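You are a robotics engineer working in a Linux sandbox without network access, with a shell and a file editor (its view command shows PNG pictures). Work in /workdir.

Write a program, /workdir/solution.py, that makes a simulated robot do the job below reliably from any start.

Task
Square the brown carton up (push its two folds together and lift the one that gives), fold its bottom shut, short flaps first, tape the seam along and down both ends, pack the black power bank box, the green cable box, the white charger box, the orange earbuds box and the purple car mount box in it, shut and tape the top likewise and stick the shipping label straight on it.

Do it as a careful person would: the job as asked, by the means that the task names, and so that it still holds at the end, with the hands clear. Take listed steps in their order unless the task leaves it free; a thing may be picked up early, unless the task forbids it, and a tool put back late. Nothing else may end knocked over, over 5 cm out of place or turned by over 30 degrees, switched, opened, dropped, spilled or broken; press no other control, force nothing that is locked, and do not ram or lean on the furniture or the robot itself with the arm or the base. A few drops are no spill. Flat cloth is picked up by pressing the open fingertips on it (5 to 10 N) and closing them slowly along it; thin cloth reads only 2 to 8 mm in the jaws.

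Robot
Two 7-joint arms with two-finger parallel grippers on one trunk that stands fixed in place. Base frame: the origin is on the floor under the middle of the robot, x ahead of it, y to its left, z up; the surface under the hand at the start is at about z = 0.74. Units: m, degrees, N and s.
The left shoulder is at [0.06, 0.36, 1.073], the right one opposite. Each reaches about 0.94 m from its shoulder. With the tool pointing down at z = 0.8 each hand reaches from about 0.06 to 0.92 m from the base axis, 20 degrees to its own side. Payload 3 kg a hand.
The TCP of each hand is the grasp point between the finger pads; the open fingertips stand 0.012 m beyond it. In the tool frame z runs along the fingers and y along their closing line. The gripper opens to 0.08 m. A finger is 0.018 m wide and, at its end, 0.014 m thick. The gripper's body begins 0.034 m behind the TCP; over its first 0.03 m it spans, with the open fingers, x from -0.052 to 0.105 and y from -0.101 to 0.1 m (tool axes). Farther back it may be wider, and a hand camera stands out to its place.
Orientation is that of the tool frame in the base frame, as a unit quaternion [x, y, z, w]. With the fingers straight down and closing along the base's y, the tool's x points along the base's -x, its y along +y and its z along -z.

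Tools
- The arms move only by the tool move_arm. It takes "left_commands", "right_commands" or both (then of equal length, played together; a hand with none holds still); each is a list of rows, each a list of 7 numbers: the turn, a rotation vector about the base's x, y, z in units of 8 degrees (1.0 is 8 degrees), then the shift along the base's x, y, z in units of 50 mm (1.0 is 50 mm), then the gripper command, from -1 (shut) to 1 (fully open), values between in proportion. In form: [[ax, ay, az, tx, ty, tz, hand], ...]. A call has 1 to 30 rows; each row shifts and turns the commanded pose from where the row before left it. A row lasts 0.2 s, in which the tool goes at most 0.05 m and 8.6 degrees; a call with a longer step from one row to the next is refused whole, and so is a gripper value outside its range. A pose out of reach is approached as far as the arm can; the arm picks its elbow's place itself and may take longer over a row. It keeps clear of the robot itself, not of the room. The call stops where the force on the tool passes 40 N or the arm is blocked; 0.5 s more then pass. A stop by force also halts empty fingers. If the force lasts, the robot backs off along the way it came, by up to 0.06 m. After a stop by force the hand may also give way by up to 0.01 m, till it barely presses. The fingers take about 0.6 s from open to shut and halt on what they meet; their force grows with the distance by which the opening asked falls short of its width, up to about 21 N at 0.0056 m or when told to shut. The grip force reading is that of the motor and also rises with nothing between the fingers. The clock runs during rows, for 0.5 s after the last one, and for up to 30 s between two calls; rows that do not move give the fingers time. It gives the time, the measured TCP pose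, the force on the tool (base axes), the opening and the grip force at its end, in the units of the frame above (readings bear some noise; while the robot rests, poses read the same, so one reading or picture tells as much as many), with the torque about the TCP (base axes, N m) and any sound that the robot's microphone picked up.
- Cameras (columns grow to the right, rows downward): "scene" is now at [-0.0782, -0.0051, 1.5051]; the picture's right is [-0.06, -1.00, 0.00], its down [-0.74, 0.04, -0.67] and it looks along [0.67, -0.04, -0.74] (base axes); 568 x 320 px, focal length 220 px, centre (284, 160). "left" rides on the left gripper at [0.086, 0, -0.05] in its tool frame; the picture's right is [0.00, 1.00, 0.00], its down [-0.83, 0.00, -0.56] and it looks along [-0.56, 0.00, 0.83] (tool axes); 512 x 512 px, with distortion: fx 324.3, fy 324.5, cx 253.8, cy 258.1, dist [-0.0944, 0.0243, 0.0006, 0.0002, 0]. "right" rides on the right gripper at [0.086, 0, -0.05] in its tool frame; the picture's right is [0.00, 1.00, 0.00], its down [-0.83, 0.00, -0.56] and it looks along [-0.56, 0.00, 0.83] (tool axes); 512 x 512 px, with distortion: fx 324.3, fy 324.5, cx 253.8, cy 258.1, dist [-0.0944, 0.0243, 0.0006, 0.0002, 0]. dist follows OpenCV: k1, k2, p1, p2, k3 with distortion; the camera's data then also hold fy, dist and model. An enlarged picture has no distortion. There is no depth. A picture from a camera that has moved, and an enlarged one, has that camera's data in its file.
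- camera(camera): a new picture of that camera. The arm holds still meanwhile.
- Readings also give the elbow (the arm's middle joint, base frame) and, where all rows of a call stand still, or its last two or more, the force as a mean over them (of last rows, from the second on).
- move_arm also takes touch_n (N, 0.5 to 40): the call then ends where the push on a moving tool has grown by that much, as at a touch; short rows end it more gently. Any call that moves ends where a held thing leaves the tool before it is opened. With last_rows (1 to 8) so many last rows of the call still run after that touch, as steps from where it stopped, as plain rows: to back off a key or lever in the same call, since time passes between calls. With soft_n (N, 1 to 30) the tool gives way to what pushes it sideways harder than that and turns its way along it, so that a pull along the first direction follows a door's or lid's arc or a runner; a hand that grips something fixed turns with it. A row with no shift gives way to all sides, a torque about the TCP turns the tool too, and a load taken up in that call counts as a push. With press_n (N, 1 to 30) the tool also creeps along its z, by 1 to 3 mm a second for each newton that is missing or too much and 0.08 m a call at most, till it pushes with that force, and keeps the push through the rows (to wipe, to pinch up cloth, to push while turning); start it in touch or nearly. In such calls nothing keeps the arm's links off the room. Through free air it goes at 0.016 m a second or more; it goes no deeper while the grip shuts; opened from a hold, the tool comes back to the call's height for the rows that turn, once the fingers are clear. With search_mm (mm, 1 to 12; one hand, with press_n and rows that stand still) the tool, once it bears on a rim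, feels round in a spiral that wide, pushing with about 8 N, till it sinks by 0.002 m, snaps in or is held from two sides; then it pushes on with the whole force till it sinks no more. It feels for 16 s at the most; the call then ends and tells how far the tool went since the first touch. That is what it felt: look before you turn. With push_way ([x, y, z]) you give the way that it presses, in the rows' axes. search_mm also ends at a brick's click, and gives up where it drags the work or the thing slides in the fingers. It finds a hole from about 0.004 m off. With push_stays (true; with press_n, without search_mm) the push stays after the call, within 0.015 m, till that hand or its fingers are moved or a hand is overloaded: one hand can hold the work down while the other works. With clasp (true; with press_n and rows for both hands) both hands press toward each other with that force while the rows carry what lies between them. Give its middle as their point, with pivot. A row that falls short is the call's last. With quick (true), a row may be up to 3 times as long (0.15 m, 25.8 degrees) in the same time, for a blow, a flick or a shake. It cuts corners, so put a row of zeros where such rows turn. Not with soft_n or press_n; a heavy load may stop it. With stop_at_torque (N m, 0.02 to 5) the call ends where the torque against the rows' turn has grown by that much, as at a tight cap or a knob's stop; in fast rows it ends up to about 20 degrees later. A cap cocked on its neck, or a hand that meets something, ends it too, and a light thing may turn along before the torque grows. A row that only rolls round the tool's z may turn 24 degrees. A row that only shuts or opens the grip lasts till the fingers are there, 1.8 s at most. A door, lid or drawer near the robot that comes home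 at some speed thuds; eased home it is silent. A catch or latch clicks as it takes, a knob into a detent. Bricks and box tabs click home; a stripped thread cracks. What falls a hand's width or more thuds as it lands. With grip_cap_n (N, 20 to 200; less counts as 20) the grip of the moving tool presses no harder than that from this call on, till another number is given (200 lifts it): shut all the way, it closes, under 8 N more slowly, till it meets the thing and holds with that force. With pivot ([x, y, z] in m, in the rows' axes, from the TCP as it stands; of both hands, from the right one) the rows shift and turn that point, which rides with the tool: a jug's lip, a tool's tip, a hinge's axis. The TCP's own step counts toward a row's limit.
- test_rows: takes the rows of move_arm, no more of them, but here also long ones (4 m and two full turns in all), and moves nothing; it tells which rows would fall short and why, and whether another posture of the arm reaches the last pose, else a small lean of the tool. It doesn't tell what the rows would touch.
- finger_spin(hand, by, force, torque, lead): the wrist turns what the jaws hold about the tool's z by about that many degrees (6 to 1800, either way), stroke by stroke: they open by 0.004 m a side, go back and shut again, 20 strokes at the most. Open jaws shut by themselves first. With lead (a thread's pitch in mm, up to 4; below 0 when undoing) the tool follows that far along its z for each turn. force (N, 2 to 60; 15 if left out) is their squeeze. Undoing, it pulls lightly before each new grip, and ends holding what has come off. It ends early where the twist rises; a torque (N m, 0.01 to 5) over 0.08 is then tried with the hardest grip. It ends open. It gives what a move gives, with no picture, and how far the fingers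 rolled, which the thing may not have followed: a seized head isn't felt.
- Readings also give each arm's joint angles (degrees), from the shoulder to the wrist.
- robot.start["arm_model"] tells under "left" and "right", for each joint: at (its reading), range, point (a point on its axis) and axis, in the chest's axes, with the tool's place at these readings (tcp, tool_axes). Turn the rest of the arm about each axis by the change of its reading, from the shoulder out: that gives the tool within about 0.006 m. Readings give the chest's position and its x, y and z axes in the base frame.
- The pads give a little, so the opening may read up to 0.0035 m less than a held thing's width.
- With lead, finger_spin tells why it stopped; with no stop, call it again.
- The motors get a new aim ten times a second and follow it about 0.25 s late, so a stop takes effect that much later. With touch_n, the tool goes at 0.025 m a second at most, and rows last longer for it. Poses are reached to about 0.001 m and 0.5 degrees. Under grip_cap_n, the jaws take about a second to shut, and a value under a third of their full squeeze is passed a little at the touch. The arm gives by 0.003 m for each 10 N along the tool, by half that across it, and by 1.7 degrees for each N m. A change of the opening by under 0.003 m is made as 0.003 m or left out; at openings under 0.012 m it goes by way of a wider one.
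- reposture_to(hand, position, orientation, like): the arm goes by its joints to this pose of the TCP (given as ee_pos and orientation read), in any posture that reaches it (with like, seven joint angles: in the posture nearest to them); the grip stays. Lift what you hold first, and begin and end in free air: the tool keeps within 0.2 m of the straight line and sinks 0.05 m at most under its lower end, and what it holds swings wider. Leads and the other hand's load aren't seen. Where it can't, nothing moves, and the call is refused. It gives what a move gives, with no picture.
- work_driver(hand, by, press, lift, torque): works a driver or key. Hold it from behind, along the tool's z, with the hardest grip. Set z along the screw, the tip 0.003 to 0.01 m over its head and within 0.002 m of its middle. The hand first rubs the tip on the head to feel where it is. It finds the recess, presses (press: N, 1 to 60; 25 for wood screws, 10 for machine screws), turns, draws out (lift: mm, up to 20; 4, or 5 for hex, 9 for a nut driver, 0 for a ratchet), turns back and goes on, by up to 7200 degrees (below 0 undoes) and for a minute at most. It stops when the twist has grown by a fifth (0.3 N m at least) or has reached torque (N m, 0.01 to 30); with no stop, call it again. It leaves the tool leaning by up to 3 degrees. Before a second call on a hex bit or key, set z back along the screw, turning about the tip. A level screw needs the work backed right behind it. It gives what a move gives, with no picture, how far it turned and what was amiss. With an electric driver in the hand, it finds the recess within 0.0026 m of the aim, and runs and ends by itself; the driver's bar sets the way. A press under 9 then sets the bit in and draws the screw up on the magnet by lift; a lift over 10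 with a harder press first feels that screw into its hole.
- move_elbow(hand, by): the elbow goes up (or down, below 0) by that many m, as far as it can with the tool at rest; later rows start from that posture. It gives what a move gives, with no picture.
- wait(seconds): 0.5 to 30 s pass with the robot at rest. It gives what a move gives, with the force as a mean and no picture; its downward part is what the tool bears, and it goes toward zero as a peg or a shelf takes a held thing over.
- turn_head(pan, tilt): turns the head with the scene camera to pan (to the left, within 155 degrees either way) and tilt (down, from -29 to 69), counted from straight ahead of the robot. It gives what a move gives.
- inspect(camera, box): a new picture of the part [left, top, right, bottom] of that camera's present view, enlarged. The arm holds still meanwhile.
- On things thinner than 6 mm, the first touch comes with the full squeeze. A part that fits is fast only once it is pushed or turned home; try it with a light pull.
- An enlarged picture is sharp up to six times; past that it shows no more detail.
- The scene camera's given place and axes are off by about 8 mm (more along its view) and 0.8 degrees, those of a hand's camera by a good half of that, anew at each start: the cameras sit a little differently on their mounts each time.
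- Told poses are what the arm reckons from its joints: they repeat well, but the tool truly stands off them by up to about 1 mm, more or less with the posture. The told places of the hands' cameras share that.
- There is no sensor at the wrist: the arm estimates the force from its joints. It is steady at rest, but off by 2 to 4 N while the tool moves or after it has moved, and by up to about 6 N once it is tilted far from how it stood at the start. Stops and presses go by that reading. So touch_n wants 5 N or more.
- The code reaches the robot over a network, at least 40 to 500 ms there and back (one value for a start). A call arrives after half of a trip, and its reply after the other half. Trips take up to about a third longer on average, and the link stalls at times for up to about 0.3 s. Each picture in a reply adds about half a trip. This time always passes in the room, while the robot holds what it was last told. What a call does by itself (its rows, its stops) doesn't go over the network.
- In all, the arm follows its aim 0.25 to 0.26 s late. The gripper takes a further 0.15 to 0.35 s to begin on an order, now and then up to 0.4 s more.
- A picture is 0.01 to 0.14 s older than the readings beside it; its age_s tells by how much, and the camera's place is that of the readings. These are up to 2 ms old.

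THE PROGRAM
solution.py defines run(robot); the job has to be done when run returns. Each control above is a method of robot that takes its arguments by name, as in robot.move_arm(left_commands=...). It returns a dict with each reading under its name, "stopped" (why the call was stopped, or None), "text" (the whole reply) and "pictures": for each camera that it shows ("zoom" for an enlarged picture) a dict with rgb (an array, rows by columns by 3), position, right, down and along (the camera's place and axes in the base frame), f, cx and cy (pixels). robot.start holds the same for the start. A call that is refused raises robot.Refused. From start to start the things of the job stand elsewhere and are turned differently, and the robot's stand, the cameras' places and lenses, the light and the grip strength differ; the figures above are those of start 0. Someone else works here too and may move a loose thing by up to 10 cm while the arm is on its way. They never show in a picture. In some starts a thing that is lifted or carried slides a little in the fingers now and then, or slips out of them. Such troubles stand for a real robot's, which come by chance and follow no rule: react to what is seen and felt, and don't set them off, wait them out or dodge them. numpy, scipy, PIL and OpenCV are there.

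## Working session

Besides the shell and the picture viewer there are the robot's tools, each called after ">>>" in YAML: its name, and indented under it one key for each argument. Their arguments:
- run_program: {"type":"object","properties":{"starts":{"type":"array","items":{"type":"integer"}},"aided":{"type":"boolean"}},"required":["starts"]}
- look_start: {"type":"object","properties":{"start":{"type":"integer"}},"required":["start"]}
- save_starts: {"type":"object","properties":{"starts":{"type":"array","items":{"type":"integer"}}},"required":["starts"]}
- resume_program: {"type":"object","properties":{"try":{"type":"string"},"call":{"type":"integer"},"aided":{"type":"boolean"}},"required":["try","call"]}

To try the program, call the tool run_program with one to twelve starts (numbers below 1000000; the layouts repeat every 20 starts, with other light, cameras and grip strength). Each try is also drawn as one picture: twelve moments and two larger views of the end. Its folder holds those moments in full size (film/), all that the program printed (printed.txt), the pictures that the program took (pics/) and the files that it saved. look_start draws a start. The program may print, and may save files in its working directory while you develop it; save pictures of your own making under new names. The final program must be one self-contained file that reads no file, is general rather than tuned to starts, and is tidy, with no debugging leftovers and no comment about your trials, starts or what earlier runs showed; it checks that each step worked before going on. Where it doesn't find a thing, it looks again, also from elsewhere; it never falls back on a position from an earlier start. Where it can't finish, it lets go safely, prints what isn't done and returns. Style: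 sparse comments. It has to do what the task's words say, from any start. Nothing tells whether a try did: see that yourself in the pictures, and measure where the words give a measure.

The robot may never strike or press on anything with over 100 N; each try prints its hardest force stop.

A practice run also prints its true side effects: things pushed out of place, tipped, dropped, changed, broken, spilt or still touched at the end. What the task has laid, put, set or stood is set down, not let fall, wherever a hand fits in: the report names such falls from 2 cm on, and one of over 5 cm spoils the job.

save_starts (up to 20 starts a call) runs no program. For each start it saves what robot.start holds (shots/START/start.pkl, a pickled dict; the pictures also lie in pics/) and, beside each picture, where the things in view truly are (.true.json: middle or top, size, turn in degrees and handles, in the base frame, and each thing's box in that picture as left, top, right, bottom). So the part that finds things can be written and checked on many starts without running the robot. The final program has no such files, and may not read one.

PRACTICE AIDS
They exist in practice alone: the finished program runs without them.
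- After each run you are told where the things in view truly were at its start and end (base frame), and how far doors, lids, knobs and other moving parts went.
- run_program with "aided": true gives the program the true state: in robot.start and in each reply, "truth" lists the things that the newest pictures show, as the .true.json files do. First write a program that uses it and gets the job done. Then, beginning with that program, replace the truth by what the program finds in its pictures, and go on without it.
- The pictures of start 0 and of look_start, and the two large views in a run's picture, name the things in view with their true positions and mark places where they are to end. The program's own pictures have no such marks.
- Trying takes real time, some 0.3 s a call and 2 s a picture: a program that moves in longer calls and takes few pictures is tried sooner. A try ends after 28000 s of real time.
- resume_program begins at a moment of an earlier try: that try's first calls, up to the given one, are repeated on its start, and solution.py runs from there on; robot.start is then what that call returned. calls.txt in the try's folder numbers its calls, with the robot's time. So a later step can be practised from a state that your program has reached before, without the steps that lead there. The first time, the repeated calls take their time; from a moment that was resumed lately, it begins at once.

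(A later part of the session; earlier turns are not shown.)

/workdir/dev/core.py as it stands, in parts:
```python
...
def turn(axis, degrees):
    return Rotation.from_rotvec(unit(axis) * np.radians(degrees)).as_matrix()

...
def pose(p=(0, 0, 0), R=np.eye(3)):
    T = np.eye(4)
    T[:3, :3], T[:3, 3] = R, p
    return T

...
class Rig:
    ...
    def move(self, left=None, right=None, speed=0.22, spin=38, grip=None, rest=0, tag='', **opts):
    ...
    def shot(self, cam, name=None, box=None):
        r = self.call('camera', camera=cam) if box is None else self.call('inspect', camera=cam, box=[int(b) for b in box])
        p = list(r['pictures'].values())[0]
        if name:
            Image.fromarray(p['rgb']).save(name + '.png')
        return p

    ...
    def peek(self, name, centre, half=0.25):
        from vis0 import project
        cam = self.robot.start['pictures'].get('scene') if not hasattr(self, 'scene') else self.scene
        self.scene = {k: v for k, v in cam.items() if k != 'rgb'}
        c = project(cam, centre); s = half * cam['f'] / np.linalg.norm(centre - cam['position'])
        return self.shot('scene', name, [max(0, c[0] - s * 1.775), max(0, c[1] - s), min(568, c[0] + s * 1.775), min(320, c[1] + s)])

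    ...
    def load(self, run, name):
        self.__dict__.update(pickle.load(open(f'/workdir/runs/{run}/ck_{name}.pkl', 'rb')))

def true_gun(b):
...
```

View /workdir/tmp/m.png

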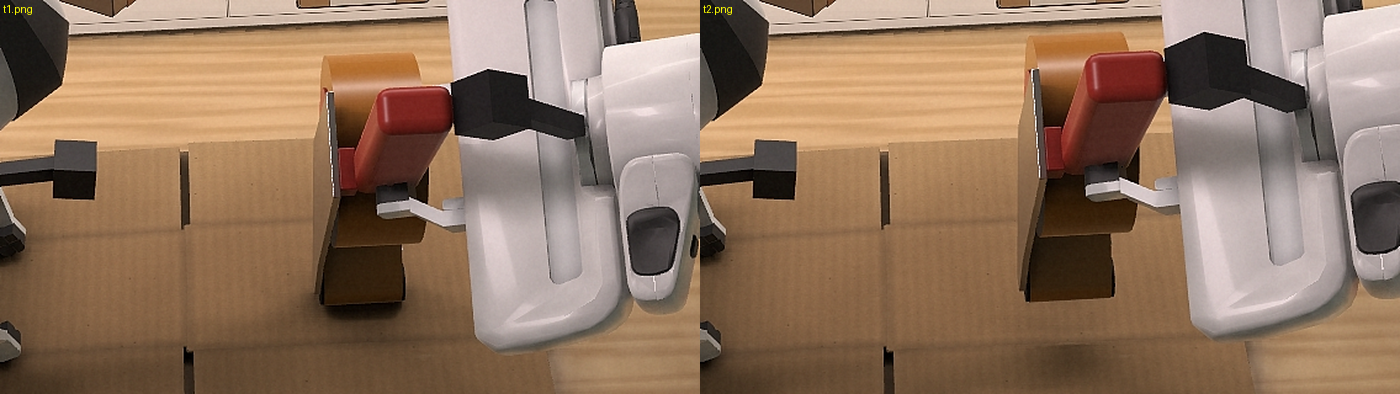

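View /workdir/runs/012_start0/t3.png

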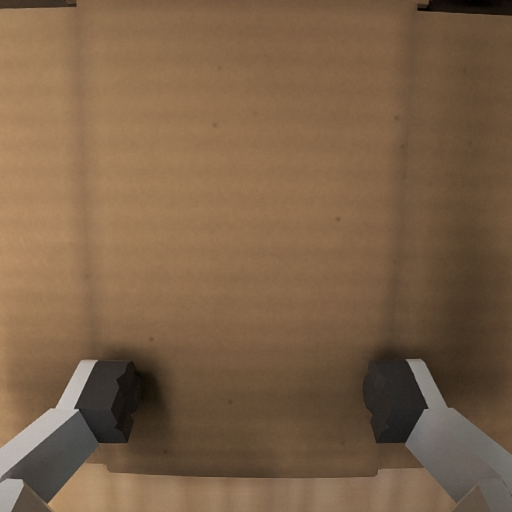

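```bash
cd /workdir; cat > solution.py <<'E'
import sys; sys.path.insert(0,'/workdir/dev')
from core import *
def run(robot):
    b=Rig(robot); b.load('012_start0','laid')
    b.shot('scene'); g=true_gun(b)
    def gun(p,n):
        R=np.column_stack([-Z,X,-Y])@turn(Z,-n)
        return pose(p,R)@pose([-0.1415,0.0505,0])@g
    b.move(None,gun([0.52,-0.1,0.79],-30),speed=0.1)
    for n in (5,25,38):
        b.move(None,gun([0.52,-0.1,0.785],n),speed=0.1)
        b.move(None,gun([0.52,-0.1,0.760],n),speed=0.05,rest=5,tag=f'n{n}')
        b.move(None,gun([0.47,-0.1,0.760],n),speed=0.05,rest=3); print(b.now['right_moment'])
        b.move(None,gun([0.45,-0.1,0.80],n),speed=0.08,rest=3); print(b.now['right_moment'])
        b.peek(f't{n}',np.array([0.52,-0.1,0.8]),0.12); true_gun(b)
E
```

```text
(no output)
```

>>> resume_program:
  try: "012_start0"
  call: 21
  aided: true

```text
start 0: the program ran to its end; ended at 60 s after 17 calls; force stops 0; side effects: order carton left is still touched; order carton left bottom is still touched; tape gun is still touched; picture: runs/013_start0/film.png
truly, at the start (base frame, m): brown carton middle [0.542, 0.046, 0.742], turned -91.0 degrees; black power bank box middle [0.491, 0.25, 0.762], turned -92.0 degrees; brown carton inside top [0.497, 0.046, 0.818], turned -91.0 degrees; green cable box middle [0.576, 0.361, 0.76], turned -92.0 degrees; white charger box middle [0.609, 0.251, 0.765], turned -90.0 degrees; orange earbuds box middle [0.691, 0.361, 0.763], turned -90.0 degrees; purple car mount box middle [0.706, 0.251, 0.765], turned -88.0 degrees; shipping label middle [0.578, -0.502, 0.815], turned -92.0 degrees; picking mat middle [0.591, 0.306, 0.744], turned -90.0 degrees; brown carton back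 wall middle [0.538, -0.104, 0.751], turned to 178.0 degrees (shut 90.0, open 0.0); brown carton back bottom flap middle [0.45, -0.103, 0.751], turned to 0.0 degrees (shut 90.0, open 0.0); brown carton back top flap middle [0.627, -0.106, 0.751], turned to 0.0 degrees (shut 90.0, open 0.0); brown carton left bottom flap middle [0.457, 0.082, 0.748], turned to 0.0 degrees (shut 90.0, open 0.0); brown carton front bottom flap middle [0.453, 0.047, 0.742], turned to 0.0 degrees (shut 90.0, open 0.0); brown carton left wall middle [0.542, 0.081, 0.748], turned to 2.0 degrees (shut 90.0, open 0.0); brown carton front top flap middle [0.63, 0.044, 0.742], turned to 0.0 degrees (shut 90.0, open 0.0)
truly, at the end (base frame, m): brown carton middle [0.542, 0.046, 0.742], turned -91.0 degrees; black power bank box middle [0.491, 0.25, 0.762], turned -92.0 degrees; brown carton inside top [0.498, 0.047, 0.818], turned -91.0 degrees; green cable box middle [0.576, 0.361, 0.76], turned -92.0 degrees; white charger box middle [0.609, 0.251, 0.765], turned -90.0 degrees; orange earbuds box middle [0.691, 0.361, 0.763], turned -90.0 degrees; purple car mount box middle [0.706, 0.251, 0.765], turned -88.0 degrees; shipping label middle [0.578, -0.502, 0.815], turned -92.0 degrees; brown carton left wall middle [0.543, 0.081, 0.748], turned to 2.0 degrees (shut 90.0, open 0.0); red tape gun middle [0.577, -0.1, 0.879], turned 180.0 degrees; brown carton left bottom flap middle [0.458, 0.083, 0.748], turned to 0.0 degrees (shut 90.0, open 0.0); brown carton left top flap middle [0.628, 0.079, 0.748], turned to 0.0 degrees (shut 90.0, open 0.0); brown carton front bottom flap middle [0.454, 0.048, 0.742], turned to 0.1 degrees (shut 90.0, open 0.0); brown carton front top flap middle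 [0.631, 0.044, 0.742], turned to 0.1 degrees (shut 90.0, open 0.0); brown carton back top flap middle [0.628, -0.106, 0.751], turned to 0.4 degrees (shut 90.0, open 0.0); brown carton back wall middle [0.539, -0.104, 0.751], turned to 178.0 degrees (shut 90.0, open 0.0)
truly, parts that move: brown carton back wall turns from 90 (shut) to 0 (open) degrees: 178 at the start, 178 to 178 on the way, 178 at the end; brown carton back bottom flap turns from 90 (shut) to 0 (open) degrees: 0 at the start, 0 to 0 on the way, 0 at the end; brown carton back top flap turns from 90 (shut) to 0 (open) degrees: 0 at the start, 0 to 0.6 on the way, 0.4 at the end; brown carton left bottom flap turns from 90 (shut) to 0 (open) degrees: 0 at the start, 0 to 0 on the way, 0 at the end; brown carton front bottom flap turns from 90 (shut) to 0 (open) degrees: 0 at the start, 0 to 0.1 on the way, 0.1 at the end; brown carton left wall turns from 90 (shut) to 0 (open) degrees: 2 at the start, 2 to 2 on the way, 2 at the end; brown carton front top flap turns from 90 (shut) to 0 (open) degrees: 0 at the start, 0 to 0.1 on the way, 0.1 at the end; brown carton left top flap turns from 90 (shut) to 0 (open) degrees: 0 at the start, 0 to 0 on the way, 0 at the end
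   grasp in gun [-0.0392 -0.0168  0.0061] droop 21.0 twist 0.5 roller [ 0.525 -0.102  0.765] 90 True
#23 t34  | r [0.459, -0.107, 0.962] e[0, -1, -1] 0d F[-0.2, 1.0, -4.8] g22.0/21 {'stops so far': '1, the hardest at 40 N'}
#24 t36  | r [0.57, -0.107, 0.961] e[1, -1, -1] 1d F[-1.3, 0.8, -2.9] g22.0/21 {'stops so far': '1, the hardest at 40 N'}
#25 t38 n5 | r [0.571, -0.107, 0.941] e[2, -1, 4] 1d F[1.3, 1.6, 8.9] g22.0/21 {'stops so far': '1, the hardest at 40 N'}
#26 t40  | r [0.521, -0.107, 0.941] e[2, -1, 4] 1d F[-0.5, 0.3, 6.5] g22.0/21 {'stops so far': '1, the hardest at 40 N'}
[0.01, 0.61, 0.39]
#27 t42  | r [0.5, -0.106, 0.976] e[1, 0, -1] 0d F[-0.5, -0.3, -4.3] g22.0/21 {'stops so far': '1, the hardest at 40 N'}
[0.04, 0.26, 0.5]
   grasp in gun [-0.0401 -0.0167  0.0065] droop 20.9 twist 0.3 roller [ 0.45  -0.1    0.799] 90 True
#29 t45  | r [0.628, -0.106, 0.933] e[1, 0, -1] 1d F[-1.2, 0.1, -4.1] g22.0/21 {'stops so far': '1, the hardest at 40 N'}
#30 t47 n25 | r [0.627, -0.107, 0.911] e[0, -1, 1] 1d F[0.7, 1.1, 2.9] g22.0/21 {'stops so far': '1, the hardest at 40 N'}
#31 t50  | r [0.577, -0.106, 0.91] e[0, 0, 0] 1d F[-0.4, 0.8, 0.1] g22.0/21 {'stops so far': '1, the hardest at 40 N'}
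[0.01, 0.73, 0.5]
#32 t52  | r [0.557, -0.106, 0.949] e[0, 0, -1] 0d F[0.3, 0.7, -4.2] g22.0/21 {'stops so far': '1, the hardest at 40 N'}
[-0.21, 0.13, 0.51]
   grasp in gun [-0.0404 -0.0166  0.006 ] droop 21.6 twist 0.5 roller [ 0.449 -0.098  0.798] 90 True
#34 t54  | r [0.658, -0.107, 0.906] e[0, -1, -1] 0d F[-0.2, -0.1, -4.7] g22.0/21 {'stops so far': '1, the hardest at 40 N'}
#35 t56 n38 | r [0.658, -0.107, 0.883] e[0, -1, 1] 1d F[1.1, 0.2, 0.7] g22.0/21 {'stops so far': '1, the hardest at 40 N'}
#36 t58  | r [0.608, -0.106, 0.882] e[0, 0, 0] 1d F[-0.8, 0.5, 1.5] g22.0/20 {'stops so far': '1, the hardest at 40 N'}
[0.04, 0.69, 0.35]
#37 t60  | r [0.588, -0.106, 0.921] e[0, 0, 0] 0d F[0.4, -0.6, -4.4] g22.0/21 {'stops so far': '1, the hardest at 40 N'}
[-0.09, 0.08, 0.33]
   grasp in gun [-0.0404 -0.0169  0.0064] droop 21.0 twist 0.5 roller [ 0.451 -0.1    0.798] 90 True
```

```bash
cd /workdir; ls; ls runs; ls dev; cat dev/core.py
```

```text
dev
pics
runs
shots
solution.py
start0
tmp
002_start1
003_start0
004_start0
005_start0
006_start17
007_start0
008_start0
009_start0
010_start0
011_start0
012_start0
013_start0
__pycache__
base0.py
core.py
mont.py
vis0.py
import pickle, time
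import numpy as np
from scipy.spatial.transform import Rotation
from PIL import Image

TABLE = 0.74
HANDS = ('left', 'right')
X, Y, Z = np.eye(3)

def unit(v):
    v = np.asarray(v, float)
    return v / np.linalg.norm(v)

def turn(axis, degrees):
    return Rotation.from_rotvec(unit(axis) * np.radians(degrees)).as_matrix()

def rotvec(R):
    return Rotation.from_matrix(R).as_rotvec(degrees=True)

def pose(p=(0, 0, 0), R=np.eye(3)):
    T = np.eye(4)
    T[:3, :3], T[:3, 3] = R, p
    return T

def aim(z, x):
    """Tool axes with the fingers along z and the camera's side toward x."""
    z = unit(z)
    x = unit(np.asarray(x, float) - z * np.dot(x, z))
    return np.column_stack([x, np.cross(z, x), z])

def at(T, p):
    return np.asarray(p, float) @ T[:3, :3].T + T[:3, 3]

def shifted(T, d):
    return pose(T[:3, 3] + d, T[:3, :3])

def about(point, axis, degrees):
    R = turn(axis, degrees)
    return pose(point - R @ point, R)

inv = np.linalg.inv
DOWN = aim(-Z, -X)

class Rig:
    def __init__(self, robot):
        self.robot, self.now = robot, robot.start
        self.cmd = {h: self.tcp(h) for h in HANDS}
        self.opening = {h: 0.08 for h in HANDS}
        self.calls = 0
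        self.truth = {}
        self.verbose = True
        self.note(robot.start)

    def note(self, r):
        for t in r.get('truth') or []:
            self.truth[t['name']] = dict(t, call=self.calls)

    def call(self, name, **kw):
        r = getattr(self.robot, name)(**kw)
        self.calls += 1
        if 'left_ee_pos' in r:
            self.now = r
        self.note(r)
        return r

    def tcp(self, h):
        return pose(self.now[h + '_ee_pos'], Rotation.from_quat(self.now[h + '_orientation']).as_matrix())

    def force(self, h):
        return np.array(self.now[h + '_contact_force'])

    def gap(self, h):
        return self.now[h + '_finger_gap']

    def move(self, left=None, right=None, speed=0.22, spin=38, grip=None, rest=0, tag='', **opts):
        ways = {h: (w if isinstance(w, list) else [w]) for h, w in zip(HANDS, (left, right)) if w is not None}
        self.opening.update(grip or {})
        for h in grip or {}:
            ways.setdefault(h, [self.cmd[h]])
        count = max(map(len, ways.values()))
        rows, ends = {h: [] for h in ways}, {h: [] for h in ways}
        last = {h: self.cmd[h] for h in ways}
        for i in range(count):
            goal = {h: w[min(i, len(w) - 1)] for h, w in ways.items()}
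            step = {h: (goal[h][:3, 3] - last[h][:3, 3], rotvec(goal[h][:3, :3] @ last[h][:3, :3].T)) for h in ways}
            n = max(int(np.ceil(max(np.linalg.norm(d) / speed, np.linalg.norm(w) / spin, 0.01) / 0.2 - 1e-6)) for d, w in step.values())
            for h, (d, w) in step.items():
                rows[h] += [[*(w / n / 8), *(d / n / 0.05), self.opening[h] / 0.04 - 1]] * n
            last = goal
        for h in ways:
            rows[h] += [[0.0] * 6 + [self.opening[h] / 0.04 - 1]] * rest
        total = len(next(iter(rows.values())))
        for k in range(0, total, 30):
            r = self.call('move_arm', **{h + '_commands': [[float(v) for v in row] for row in rows[h][k:k + 30]] for h in ways}, **opts)
            if r['stopped']:
                break
        for h in ways:
            self.cmd[h] = self.tcp(h) if r['stopped'] or 'press_n' in opts else last[h]
        if self.verbose:
            o = f"#{self.calls} t{r['time']:.0f} {tag}"
            for h in ways:
                T = self.tcp(h)
                e = np.round((T[:3, 3] - last[h][:3, 3]) * 1000).astype(int)
                o += f" | {h[0]} {np.round(T[:3, 3], 3).tolist()} e{e.tolist()} {np.linalg.norm(rotvec(T[:3, :3] @ last[h][:3, :3].T)):.0f}d F{self.force(h).tolist()} g{self.gap(h) * 1000:.1f}/{self.now[h + '_grasp_force']:.0f}"
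            extra = {k: str(v)[:110] for k, v in r.items() if not k.startswith(('left_', 'right_', 'chest', 'head', 'left joints', 'right joints', 'stopped in')) and k not in ('time', 'text', 'pictures', 'truth') and v}
            print(o, extra or '')
        return r['stopped']

    def grip(self, rest=0, **openings):
        return self.move(grip=openings, rest=rest)

    def sync(self):
        self.call('wait', seconds=0.5)
        self.cmd = {h: self.tcp(h) for h in HANDS}

    def joints(self):
        print('   joints', *[np.round(self.now[h + '_joint angles']).astype(int).tolist() for h in HANDS])

    def shot(self, cam, name=None, box=None):
        r = self.call('camera', camera=cam) if box is None else self.call('inspect', camera=cam, box=[int(b) for b in box])
        p = list(r['pictures'].values())[0]
        if name:
            Image.fromarray(p['rgb']).save(name + '.png')
        return p

    def lookpose(self, cam, target, down):
        cam = np.array(cam, float); a = unit(np.array(target) - cam)
        dn = unit(np.array(down, float) - a * (np.dot(down, a))); r = np.cross(dn, a)
        R = np.array([r, dn, a]).T @ np.array([[0, 1, 0], [-.827, 0, -.562], [-.562, 0, .827]])
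        R = Rotation.from_matrix(R).as_matrix()
        return pose(cam - R @ [0.086, 0, -0.05], R)

    def peek(self, name, centre, half=0.25):
        from vis0 import project
        cam = self.robot.start['pictures'].get('scene') if not hasattr(self, 'scene') else self.scene
        self.scene = {k: v for k, v in cam.items() if k != 'rgb'}
        c = project(cam, centre); s = half * cam['f'] / np.linalg.norm(centre - cam['position'])
        return self.shot('scene', name, [max(0, c[0] - s * 1.775), max(0, c[1] - s), min(568, c[0] + s * 1.775), min(320, c[1] + s)])

    def carton(self):
        o = ''
        for n, t in self.truth.items():
            if n.startswith('brown') and t['call'] == self.calls:
                s = ''.join(w[0] for w in n.split()[2:]) if 'back' not in n else 'B' + ''.join(w[0] for w in n.split()[3:])
                o += f" {s}={t['now']:.0f}" if 'now' in t else f" [{s} {t.get('centre', t.get('top'))} y{t.get('yaw')} t{t.get('tilt')}]"
        print('   carton', o)

    def save(self, name):
        pickle.dump({k: v for k, v in self.__dict__.items() if k != 'robot'}, open(f'ck_{name}.pkl', 'wb'))
        print(f'== checkpoint {name} call {self.calls}')

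    def load(self, run, name):
        self.__dict__.update(pickle.load(open(f'/workdir/runs/{run}/ck_{name}.pkl', 'rb')))

def true_gun(b):
    t = b.truth['red tape gun']; T = b.tcp('right')
    c, h = np.array(t['centre']), np.array(t['handles'][0])
    v = T[:3, 1] * b.__dict__.get('vsign', 1)
    u = unit(c - h - 0.0164 * v); v = unit(v - u * (u @ v))
    G = pose(c, np.column_stack([u, v, np.cross(u, v)]))
    g = inv(G) @ T
    print('   grasp in gun', np.round(g[:3, 3], 4), 'droop', round(np.degrees(np.arcsin(g[0, 2])), 1), 'twist', round(np.degrees(np.arcsin(g[0, 1])), 1), 'roller', np.round(at(G, [0.1415, -0.0505, 0]), 3), t['tilt'], t['call'] == b.calls)
    return g
```

```bash
cd /workdir; cat solution.py; ls runs/013_start0 runs/013_start0/pics; cat dev/vis0.py; cat dev/mont.py
```

```text
import sys; sys.path.insert(0,'/workdir/dev')
from core import *
def run(robot):
    b=Rig(robot); b.load('012_start0','laid')
    b.shot('scene'); g=true_gun(b)
    def gun(p,n):
        R=np.column_stack([-Z,X,-Y])@turn(Z,-n)
        return pose(p,R)@pose([-0.1415,0.0505,0])@g
    b.move(None,gun([0.52,-0.1,0.79],-30),speed=0.1)
    for n in (5,25,38):
        b.move(None,gun([0.52,-0.1,0.785],n),speed=0.1)
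        b.move(None,gun([0.52,-0.1,0.760],n),speed=0.05,rest=5,tag=f'n{n}')
        b.move(None,gun([0.47,-0.1,0.760],n),speed=0.05,rest=3); print(b.now['right_moment'])
        b.move(None,gun([0.45,-0.1,0.80],n),speed=0.08,rest=3); print(b.now['right_moment'])
        b.peek(f't{n}',np.array([0.52,-0.1,0.8]),0.12); true_gun(b)
runs/013_start0:
calls.txt
film
film.png
pics
printed.txt
solution.py
t25.png
t38.png
t5.png

runs/013_start0/pics:
028_zoom.json
028_zoom.png
029_scene.json
029_scene.png
036_zoom.json
036_zoom.png
043_zoom.json
043_zoom.png
049_zoom.json
049_zoom.png
import numpy as np, cv2
from PIL import Image, ImageDraw
def project(p,X):
    X=np.asarray(X,float); d=X-p['position']
    z=d@p['along']; x=d@p['right']/z; y=d@p['down']/z
    if p.get('dist') is not None:
        k1,k2,p1,p2,k3=p['dist']; r2=x*x+y*y; s=1+k1*r2+k2*r2**2+k3*r2**3
        x,y=x*s+2*p1*x*y+p2*(r2+2*x*x), y*s+p1*(r2+2*y*y)+2*p2*x*y
    return np.stack([p['cx']+p['f']*x,p['cy']+p.get('fy',p['f'])*y],-1)
def ortho(p,o,eu,ev,ur,vr,res,grid=0.01):
    u=np.arange(ur[0],ur[1],res); v=np.arange(vr[1],vr[0],-res)
    U,V=np.meshgrid(u,v); X=np.array(o)+U[...,None]*np.array(eu)+V[...,None]*np.array(ev)
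    q=(project(p,X)-0.5).astype(np.float32)
    im=cv2.remap(p['rgb'],q[...,0],q[...,1],cv2.INTER_CUBIC)
    im=Image.fromarray(im); d=ImageDraw.Draw(im,'RGBA')
    if grid:
        for k in range(int(np.ceil(ur[0]/grid)),int(ur[1]/grid)+1):
            x=(k*grid-ur[0])/res; d.line([x,0,x,im.height],fill=(0,255,255,130 if k%5==0 else 50)); 
            if k%2==0: d.text((x+1,0),str(int(round(k*grid*1000))),fill=(255,255,0))
        for k in range(int(np.ceil(vr[0]/grid)),int(vr[1]/grid)+1):
            y=(vr[1]-k*grid)/res; d.line([0,y,im.width,y],fill=(0,255,255,130 if k%5==0 else 50)); 
            if k%2==0: d.text((0,y),str(int(round(k*grid*1000))),fill=(255,255,0))
    return im
import sys
from PIL import Image, ImageDraw
# usage: mont.py out cols width files...   (suffix :r rotates 180)
out,cols,w=sys.argv[1],int(sys.argv[2]),int(sys.argv[3]); fs=sys.argv[4:]
ims=[]
for f in fs:
    r=f.endswith(':r'); f=f[:-2] if r else f
    i=Image.open(f).convert('RGB')
    if r: i=i.rotate(180)
    i=i.resize((w,int(i.height*w/i.width)),Image.LANCZOS); ImageDraw.Draw(i).text((3,3),f.split('/')[-1],fill=(255,255,0)); ims.append(i)
h=max(i.height for i in ims)
W=Image.new('RGB',(w*cols,h*((len(ims)+cols-1)//cols)))
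for k,i in enumerate(ims): W.paste(i,(w*(k%cols),h*(k//cols)))
W.save(out)
```

```bash
cd /workdir; python dev/mont.py tmp/m.png 2 760 runs/013_start0/t5.png runs/013_start0/t25.png runs/013_start0/t38.png runs/013_start0/pics/029_scene.png; cat runs/013_start0/printed.txt; ls pics start0/pics shots/0 shots/0/pics; ls tmp
```

```text
   grasp in gun [-0.0392 -0.0168  0.0061] droop 21.0 twist 0.5 roller [ 0.525 -0.102  0.765] 90 True
#23 t34  | r [0.459, -0.107, 0.962] e[0, -1, -1] 0d F[-0.2, 1.0, -4.8] g22.0/21 {'stops so far': '1, the hardest at 40 N'}
#24 t36  | r [0.57, -0.107, 0.961] e[1, -1, -1] 1d F[-1.3, 0.8, -2.9] g22.0/21 {'stops so far': '1, the hardest at 40 N'}
#25 t38 n5 | r [0.571, -0.107, 0.941] e[2, -1, 4] 1d F[1.3, 1.6, 8.9] g22.0/21 {'stops so far': '1, the hardest at 40 N'}
#26 t40  | r [0.521, -0.107, 0.941] e[2, -1, 4] 1d F[-0.5, 0.3, 6.5] g22.0/21 {'stops so far': '1, the hardest at 40 N'}
[0.01, 0.61, 0.39]
#27 t42  | r [0.5, -0.106, 0.976] e[1, 0, -1] 0d F[-0.5, -0.3, -4.3] g22.0/21 {'stops so far': '1, the hardest at 40 N'}
[0.04, 0.26, 0.5]
   grasp in gun [-0.0401 -0.0167  0.0065] droop 20.9 twist 0.3 roller [ 0.45  -0.1    0.799] 90 True
#29 t45  | r [0.628, -0.106, 0.933] e[1, 0, -1] 1d F[-1.2, 0.1, -4.1] g22.0/21 {'stops so far': '1, the hardest at 40 N'}
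#30 t47 n25 | r [0.627, -0.107, 0.911] e[0, -1, 1] 1d F[0.7, 1.1, 2.9] g22.0/21 {'stops so far': '1, the hardest at 40 N'}
#31 t50  | r [0.577, -0.106, 0.91] e[0, 0, 0] 1d F[-0.4, 0.8, 0.1] g22.0/21 {'stops so far': '1, the hardest at 40 N'}
[0.01, 0.73, 0.5]
#32 t52  | r [0.557, -0.106, 0.949] e[0, 0, -1] 0d F[0.3, 0.7, -4.2] g22.0/21 {'stops so far': '1, the hardest at 40 N'}
[-0.21, 0.13, 0.51]
   grasp in gun [-0.0404 -0.0166  0.006 ] droop 21.6 twist 0.5 roller [ 0.449 -0.098  0.798] 90 True
#34 t54  | r [0.658, -0.107, 0.906] e[0, -1, -1] 0d F[-0.2, -0.1, -4.7] g22.0/21 {'stops so far': '1, the hardest at 40 N'}
#35 t56 n38 | r [0.658, -0.107, 0.883] e[0, -1, 1] 1d F[1.1, 0.2, 0.7] g22.0/21 {'stops so far': '1, the hardest at 40 N'}
#36 t58  | r [0.608, -0.106, 0.882] e[0, 0, 0] 1d F[-0.8, 0.5, 1.5] g22.0/20 {'stops so far': '1, the hardest at 40 N'}
[0.04, 0.69, 0.35]
#37 t60  | r [0.588, -0.106, 0.921] e[0, 0, 0] 0d F[0.4, -0.6, -4.4] g22.0/21 {'stops so far': '1, the hardest at 40 N'}
[-0.09, 0.08, 0.33]
   grasp in gun [-0.0404 -0.0169  0.0064] droop 21.0 twist 0.5 roller [ 0.451 -0.1    0.798] 90 True
pics:

shots/0:
pics
start.pkl

shots/0/pics:
000_left.json
000_left.png
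000_left.true.json
000_right.json
000_right.png
000_right.true.json
000_scene.json
000_scene.png
000_scene.true.json

start0/pics:
000_left.json
000_left.png
000_right.json
000_right.png
000_scene.json
000_scene.png
a.py
m.png
m2.png
sheet0.png
sheet1.png
tab.py
```

View /workdir/tmp/m.png

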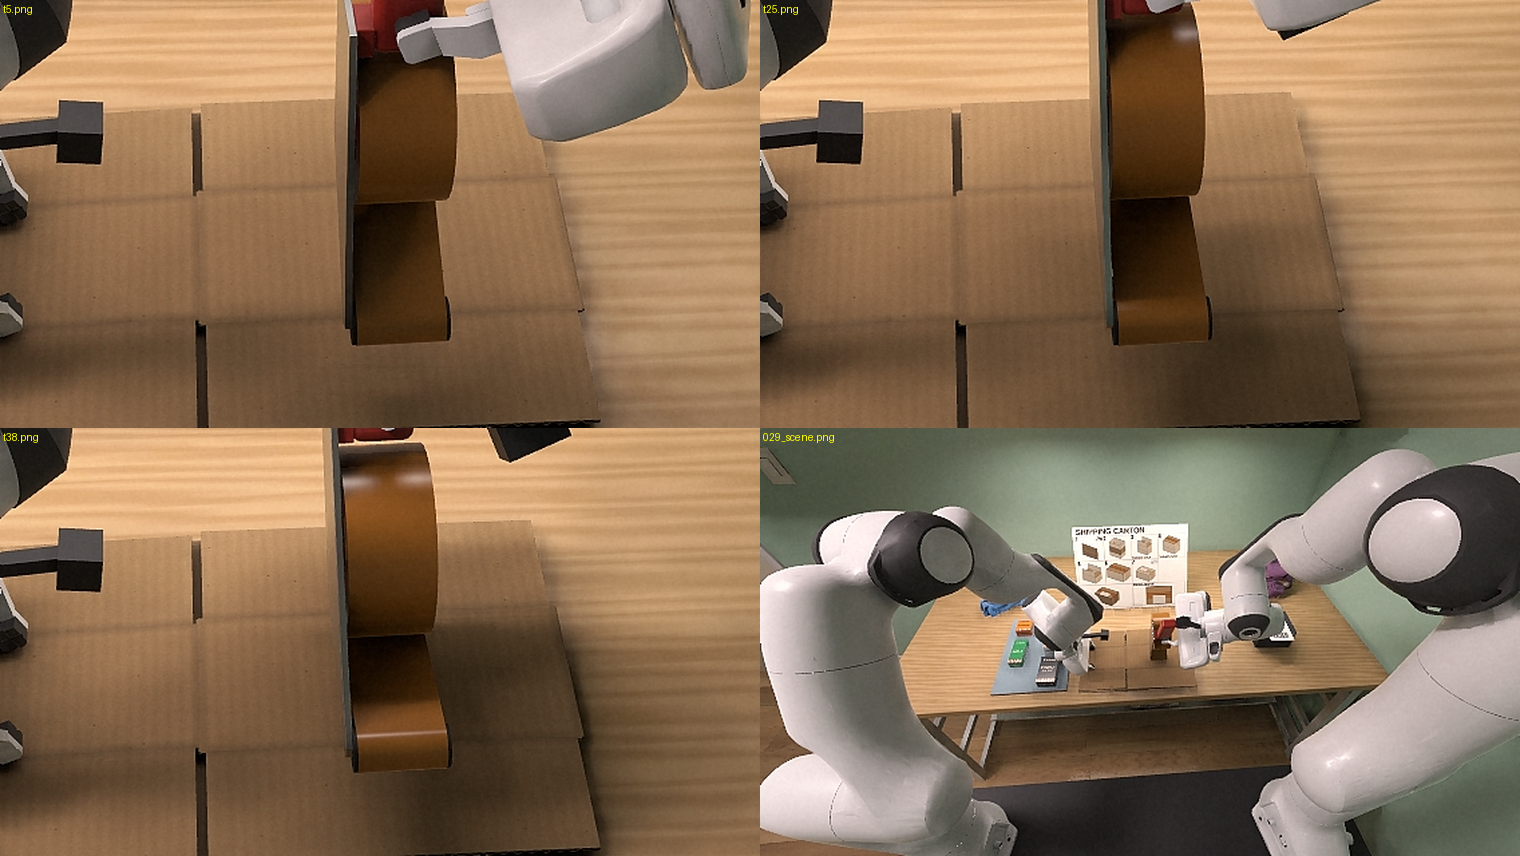

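```bash
cd /workdir; ls runs/00[2-6]*/ runs/011*/ runs/012*/; cat runs/012_start0/printed.txt; cat shots/0/pics/000_scene.true.json | head -c 6000
```

```text
runs/002_start1/:
pics

runs/003_start0/:
calls.txt
film
film.png
pics
printed.txt
solution.py

runs/004_start0/:
calls.txt
cart.png
feed.png
film
film.png
gunL.png
gunR.png
guntop.png
leaf.png
leafz.png
leafz1.png
leafz2.png
leafz3.png
leafz4.png
pics
printed.txt
solution.py

runs/005_start0/:
P.pkl
calls.txt
film
film.png
g1.png
g2.png
g3.png
h1.png
h2.png
h3.png
pics
printed.txt
solution.py

runs/006_start17/:
P.pkl
calls.txt
film
film.png
pics
printed.txt
solution.py

runs/011_start0/:
calls.txt
ck_lifted.pkl
ck_upright.pkl
film
film.png
g0.png
g1.png
g2.png
g3.png
pics
printed.txt
solution.py

runs/012_start0/:
calls.txt
ck_laid.pkl
film
film.png
pics
printed.txt
solution.py
t1.png
t2.png
t3.png
   grasp in gun [-0.0396 -0.0168  0.0059] droop 21.2 twist 0.2 roller [0.654 0.043 0.863] 108 True
#12 t20  | l [0.539, 0.12, 0.799] e[-1, 0, -1] 0d F[-0.4, -2.4, 1.1] g70.0/0 | r [0.58, -0.107, 0.973] e[1, -1, -1] 0d F[-0.5, 0.0, -3.8] g22.0/21 {'stops so far': '1, the hardest at 40 N'}
#13 t22  | l [0.54, 0.119, 0.763] e[0, -1, 6] 0d F[-3.4, -1.6, 20.3] g70.0/0 {'stops so far': '1, the hardest at 40 N'}
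   grasp in gun [-0.0398 -0.0169  0.006 ] droop 21.6 twist 0.8 roller [ 0.643 -0.098  0.801] 90 True
#15 t25  | r [0.579, -0.107, 0.941] e[0, -1, -1] 0d F[0.3, -0.1, -3.7] g22.0/21 {'stops so far': '1, the hardest at 40 N'}
[-0.04, 0.31, 0.5]
#16 t26  | r [0.579, -0.106, 0.937] e[1, 0, 3] 1d F[0.2, 0.3, 3.3] g22.0/21 {'stops so far': '1, the hardest at 40 N'}
[-0.04, 0.02, 0.6]
   grasp in gun [-0.0395 -0.0168  0.0062] droop 21.5 twist 0.7 roller [ 0.643 -0.1    0.765] 90 True
#18 t28  | r [0.56, -0.107, 0.937] e[1, -1, 3] 1d F[1.6, 0.9, 3.9] g22.0/21 {'stops so far': '1, the hardest at 40 N'}
[0.08, -0.18, 0.49]
#19 t30  | r [0.52, -0.107, 0.937] e[2, -1, 3] 1d F[0.3, 0.3, 4.4] g22.0/21 {'stops so far': '1, the hardest at 40 N'}
[0.24, -0.29, 0.56]
#20 t33  | r [0.46, -0.107, 0.937] e[2, -1, 3] 1d F[0.4, 0.0, 3.7] g22.0/22 {'stops so far': '1, the hardest at 40 N'}
[0.02, -0.3, 0.47]
   grasp in gun [-0.0392 -0.0168  0.0061] droop 21.0 twist 0.5 roller [ 0.525 -0.102  0.765] 90 True
== checkpoint laid call 21
#22 t35  | r [0.44, -0.106, 0.973] e[1, 0, -1] 0d F[0.7, 0.4, -5.8] g22.0/21 {'stops so far': '1, the hardest at 40 N'}
[0.15, 0.28, 0.54]
   grasp in gun [-0.04   -0.0167  0.0061] droop 21.7 twist 0.7 roller [ 0.501 -0.1    0.799] 90 True
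time: 35.2
left_ee_pos: [0.5402, 0.1194, 0.7629]
left_orientation: [-0.687, 0.69, -0.161, -0.163]
left_contact_force: [-1.7, -1.7, 19.9]
left_mean force: [-1.81, -1.77, 19.81]
left_moment: [0.27, 0.4, -0.05]
left_finger_gap: 0.07
left_grasp_force: 0.1
left_joint angles: [5.8, 33.3, 19.6, 128.0, 54.4, 17.3, 59.3]
left_elbow: [0.2952, 0.308, 1.2939]
right_ee_pos: [0.4396, -0.1061, 0.9733]
right_orientation: [0.466, 0.665, 0.533, -0.236]
right_contact_force: [0.7, 0.4, -5.8]
right_mean force: [0.61, 0.41, -5.66]
right_moment: [0.15, 0.28, 0.54]
right_finger_gap: 0.022
right_grasp_force: 20.7
right_joint angles: [12.9, -6.5, 4.4, 155.4, 105.0, 59.9, 0.8]
right_elbow: [0.1029, -0.3439, 1.3959]
right joints allow a turn about the tool's z of: [110.0, -210.0]
chest position: [-0.0002, -0.0001, 1.0731]
chest axes: [[1.0, 0.0, 0.0003], [0.0, 1.0, 0.0001], [-0.0003, -0.0001, 1.0]]
head pan, tilt: [-3.4, 47.9]
stops so far: 1, the hardest at 40 N
dict_keys(['brown carton', 'black power bank box', 'brown carton inside', 'green cable box', 'white charger box', 'orange earbuds box', 'purple car mount box', 'shipping label', 'picking mat', 'brown carton back wall', 'brown carton back bottom flap', 'brown carton back top flap', 'brown carton left bottom flap', 'brown carton front bottom flap', 'brown carton left wall', 'brown carton front top flap', 'red tape gun', 'label feeder', 'brown carton right top flap', 'brown carton right wall', 'brown carton left top flap'])
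{"time_s": 0.0, "things": [{"name": "brown carton", "centre": [0.542, 0.046, 0.742], "size": [0.22, 0.101, 0.004], "yaw": -91.0, "tilt": 0, "foot_top_z": [0.74, 0.743]}, {"name": "black power bank box", "centre": [0.491, 0.25, 0.762], "size": [0.056, 0.1, 0.028], "yaw": -92.0, "tilt": 0, "foot_top_z": [0.748, 0.776], "box": [206, 171, 225, 194]}, {"name": "brown carton inside", "top": [0.497, 0.046, 0.818], "size": [0.208, 0.138], "yaw": -91.0}, {"name": "green cable box", "centre": [0.576, 0.361, 0.76], "size": [0.042, 0.1, 0.024], "yaw": -92.0, "tilt": 0, "foot_top_z": [0.748, 0.772], "box": [185, 158, 201, 179]}, {"name": "white charger box", "centre": [0.609, 0.251, 0.765], "size": [0.052, 0.07, 0.034], "yaw": -90.0, "tilt": 0, "foot_top_z": [0.748, 0.782], "box": [211, 152, 226, 169]}, {"name": "orange earbuds box", "centre": [0.691, 0.361, 0.763], "size": [0.052, 0.052, 0.03], "yaw": -90.0, "tilt": 0, "foot_top_z": [0.748, 0.778], "box": [191, 143, 205, 156]}, {"name": "purple car mount box", "centre": [0.706, 0.251, 0.765], "size": [0.05, 0.062, 0.034], "yaw": -88.0, "tilt": 0, "foot_top_z": [0.748, 0.782], "box": [215, 139, 228, 153]}, {"name": "shipping label", "centre": [0.578, -0.502, 0.815], "size": [0.076, 0.114, 0.0], "yaw": -92.0, "tilt": 0, "foot_top_z": [0.814, 0.816], "box": [374, 140, 400, 159]}, {"name": "picking mat", "centre": [0.591, 0.306, 0.744], "size": [0.23, 0.33, 0.008], "yaw": -90.0, "tilt": 0, "foot_top_z": [0.74, 0.748], "box": [172, 141, 236, 200]}, {"name": "brown carton back wall", "centre": [0.538, -0.104, 0.751], "moves": "turns", "axis": [-1.0, 0.02, 0.0], "pivot": [0.536, -0.214, 0.749], "now": 178.0, "shut_open": [90.0, 0.0], "box": [273, 161, 325, 181]}, {"name": "brown carton back bottom flap", "centre": [0.45, -0.103, 0.751], "handles":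 [[0.419, -0.138, 0.751]], "moves": "turns", "axis": [-0.02, -1.0, 0.0], "pivot": [0.488, -0.103, 0.751], "now": 0.0, "shut_open": [90.0, 0.0], "box": [274, 178, 327, 196]}, {"name": "brown carton back top flap", "centre": [0.627, -0.106, 0.751], "handles": [[0.657, -0.107, 0.751]], "moves": "turns", "axis": [0.02, 1.0, 0.0], "pivot": [0.589, -0.105, 0.751], "now": 0.0, "shut_open": [90.0, 0.0], "box": [274, 149, 320, 162]}, {"name": "brown carton left bottom flap", "centre": [0.457, 0.082, 0.748], "handles": [[0.427, 0.059, 0.749]], "moves": "turns", "axis": [-0.02, -1.0, 0.03], "pivot": [0.496, 0.082, 0.748], "now": 0.0, "shut_open": [90.0, 0.0], "box": [238, 180, 273, 197]}, {"name": "brown carton front bottom flap", "centre": [0.453, 0.047, 0.742], "handles": [[0.424, 0.084, 0.742]], "moves": "turns", "axis": [0.02, 1.0, 0.0], "pivot": [0.491, 0.047, 0.742], "now": 0.0, "shut_open": [90.0, 0.0], "box": [238, 181, 290, 198]}, {"name": "brown carton left wall", "centre": [0.542, 0.081, 0.748], "moves": "turns", "axis": [-1.0, 0.02, 0.0], "pivot": [0.541, 0.006, 0.749], "now": 2.0, "shut_open": [90.0, 0.0], "box": [239, 163, 274, 182]}, {"name": "brown carton front top flap", "centre": [0.63, 0.044, 0.742], "handles": [[0.66, 0.043, 0.742]], "moves": "turns", "axis": [-0.02, -1.0, 0.0], "pivot": [0.592, 0.044, 0.742], "now": 0.0, "shut_open": [90.0, 0.0]}]}
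```

```bash
cd /workdir; python dev/mont.py tmp/m.png 3 520 runs/005_start0/g1.png runs/005_start0/g2.png runs/005_start0/g3.png runs/004_start0/guntop.png runs/004_start0/gunL.png runs/004_start0/gunR.png; python dev/mont.py tmp/m2.png 2 760 runs/004_start0/leafz1.png runs/004_start0/leafz2.png runs/004_start0/leafz3.png runs/004_start0/leafz4.png; grep -o '"name": "red tape gun".\{0,600\}' shots/0/pics/000_scene.true.json
```

```text
(no output)
```

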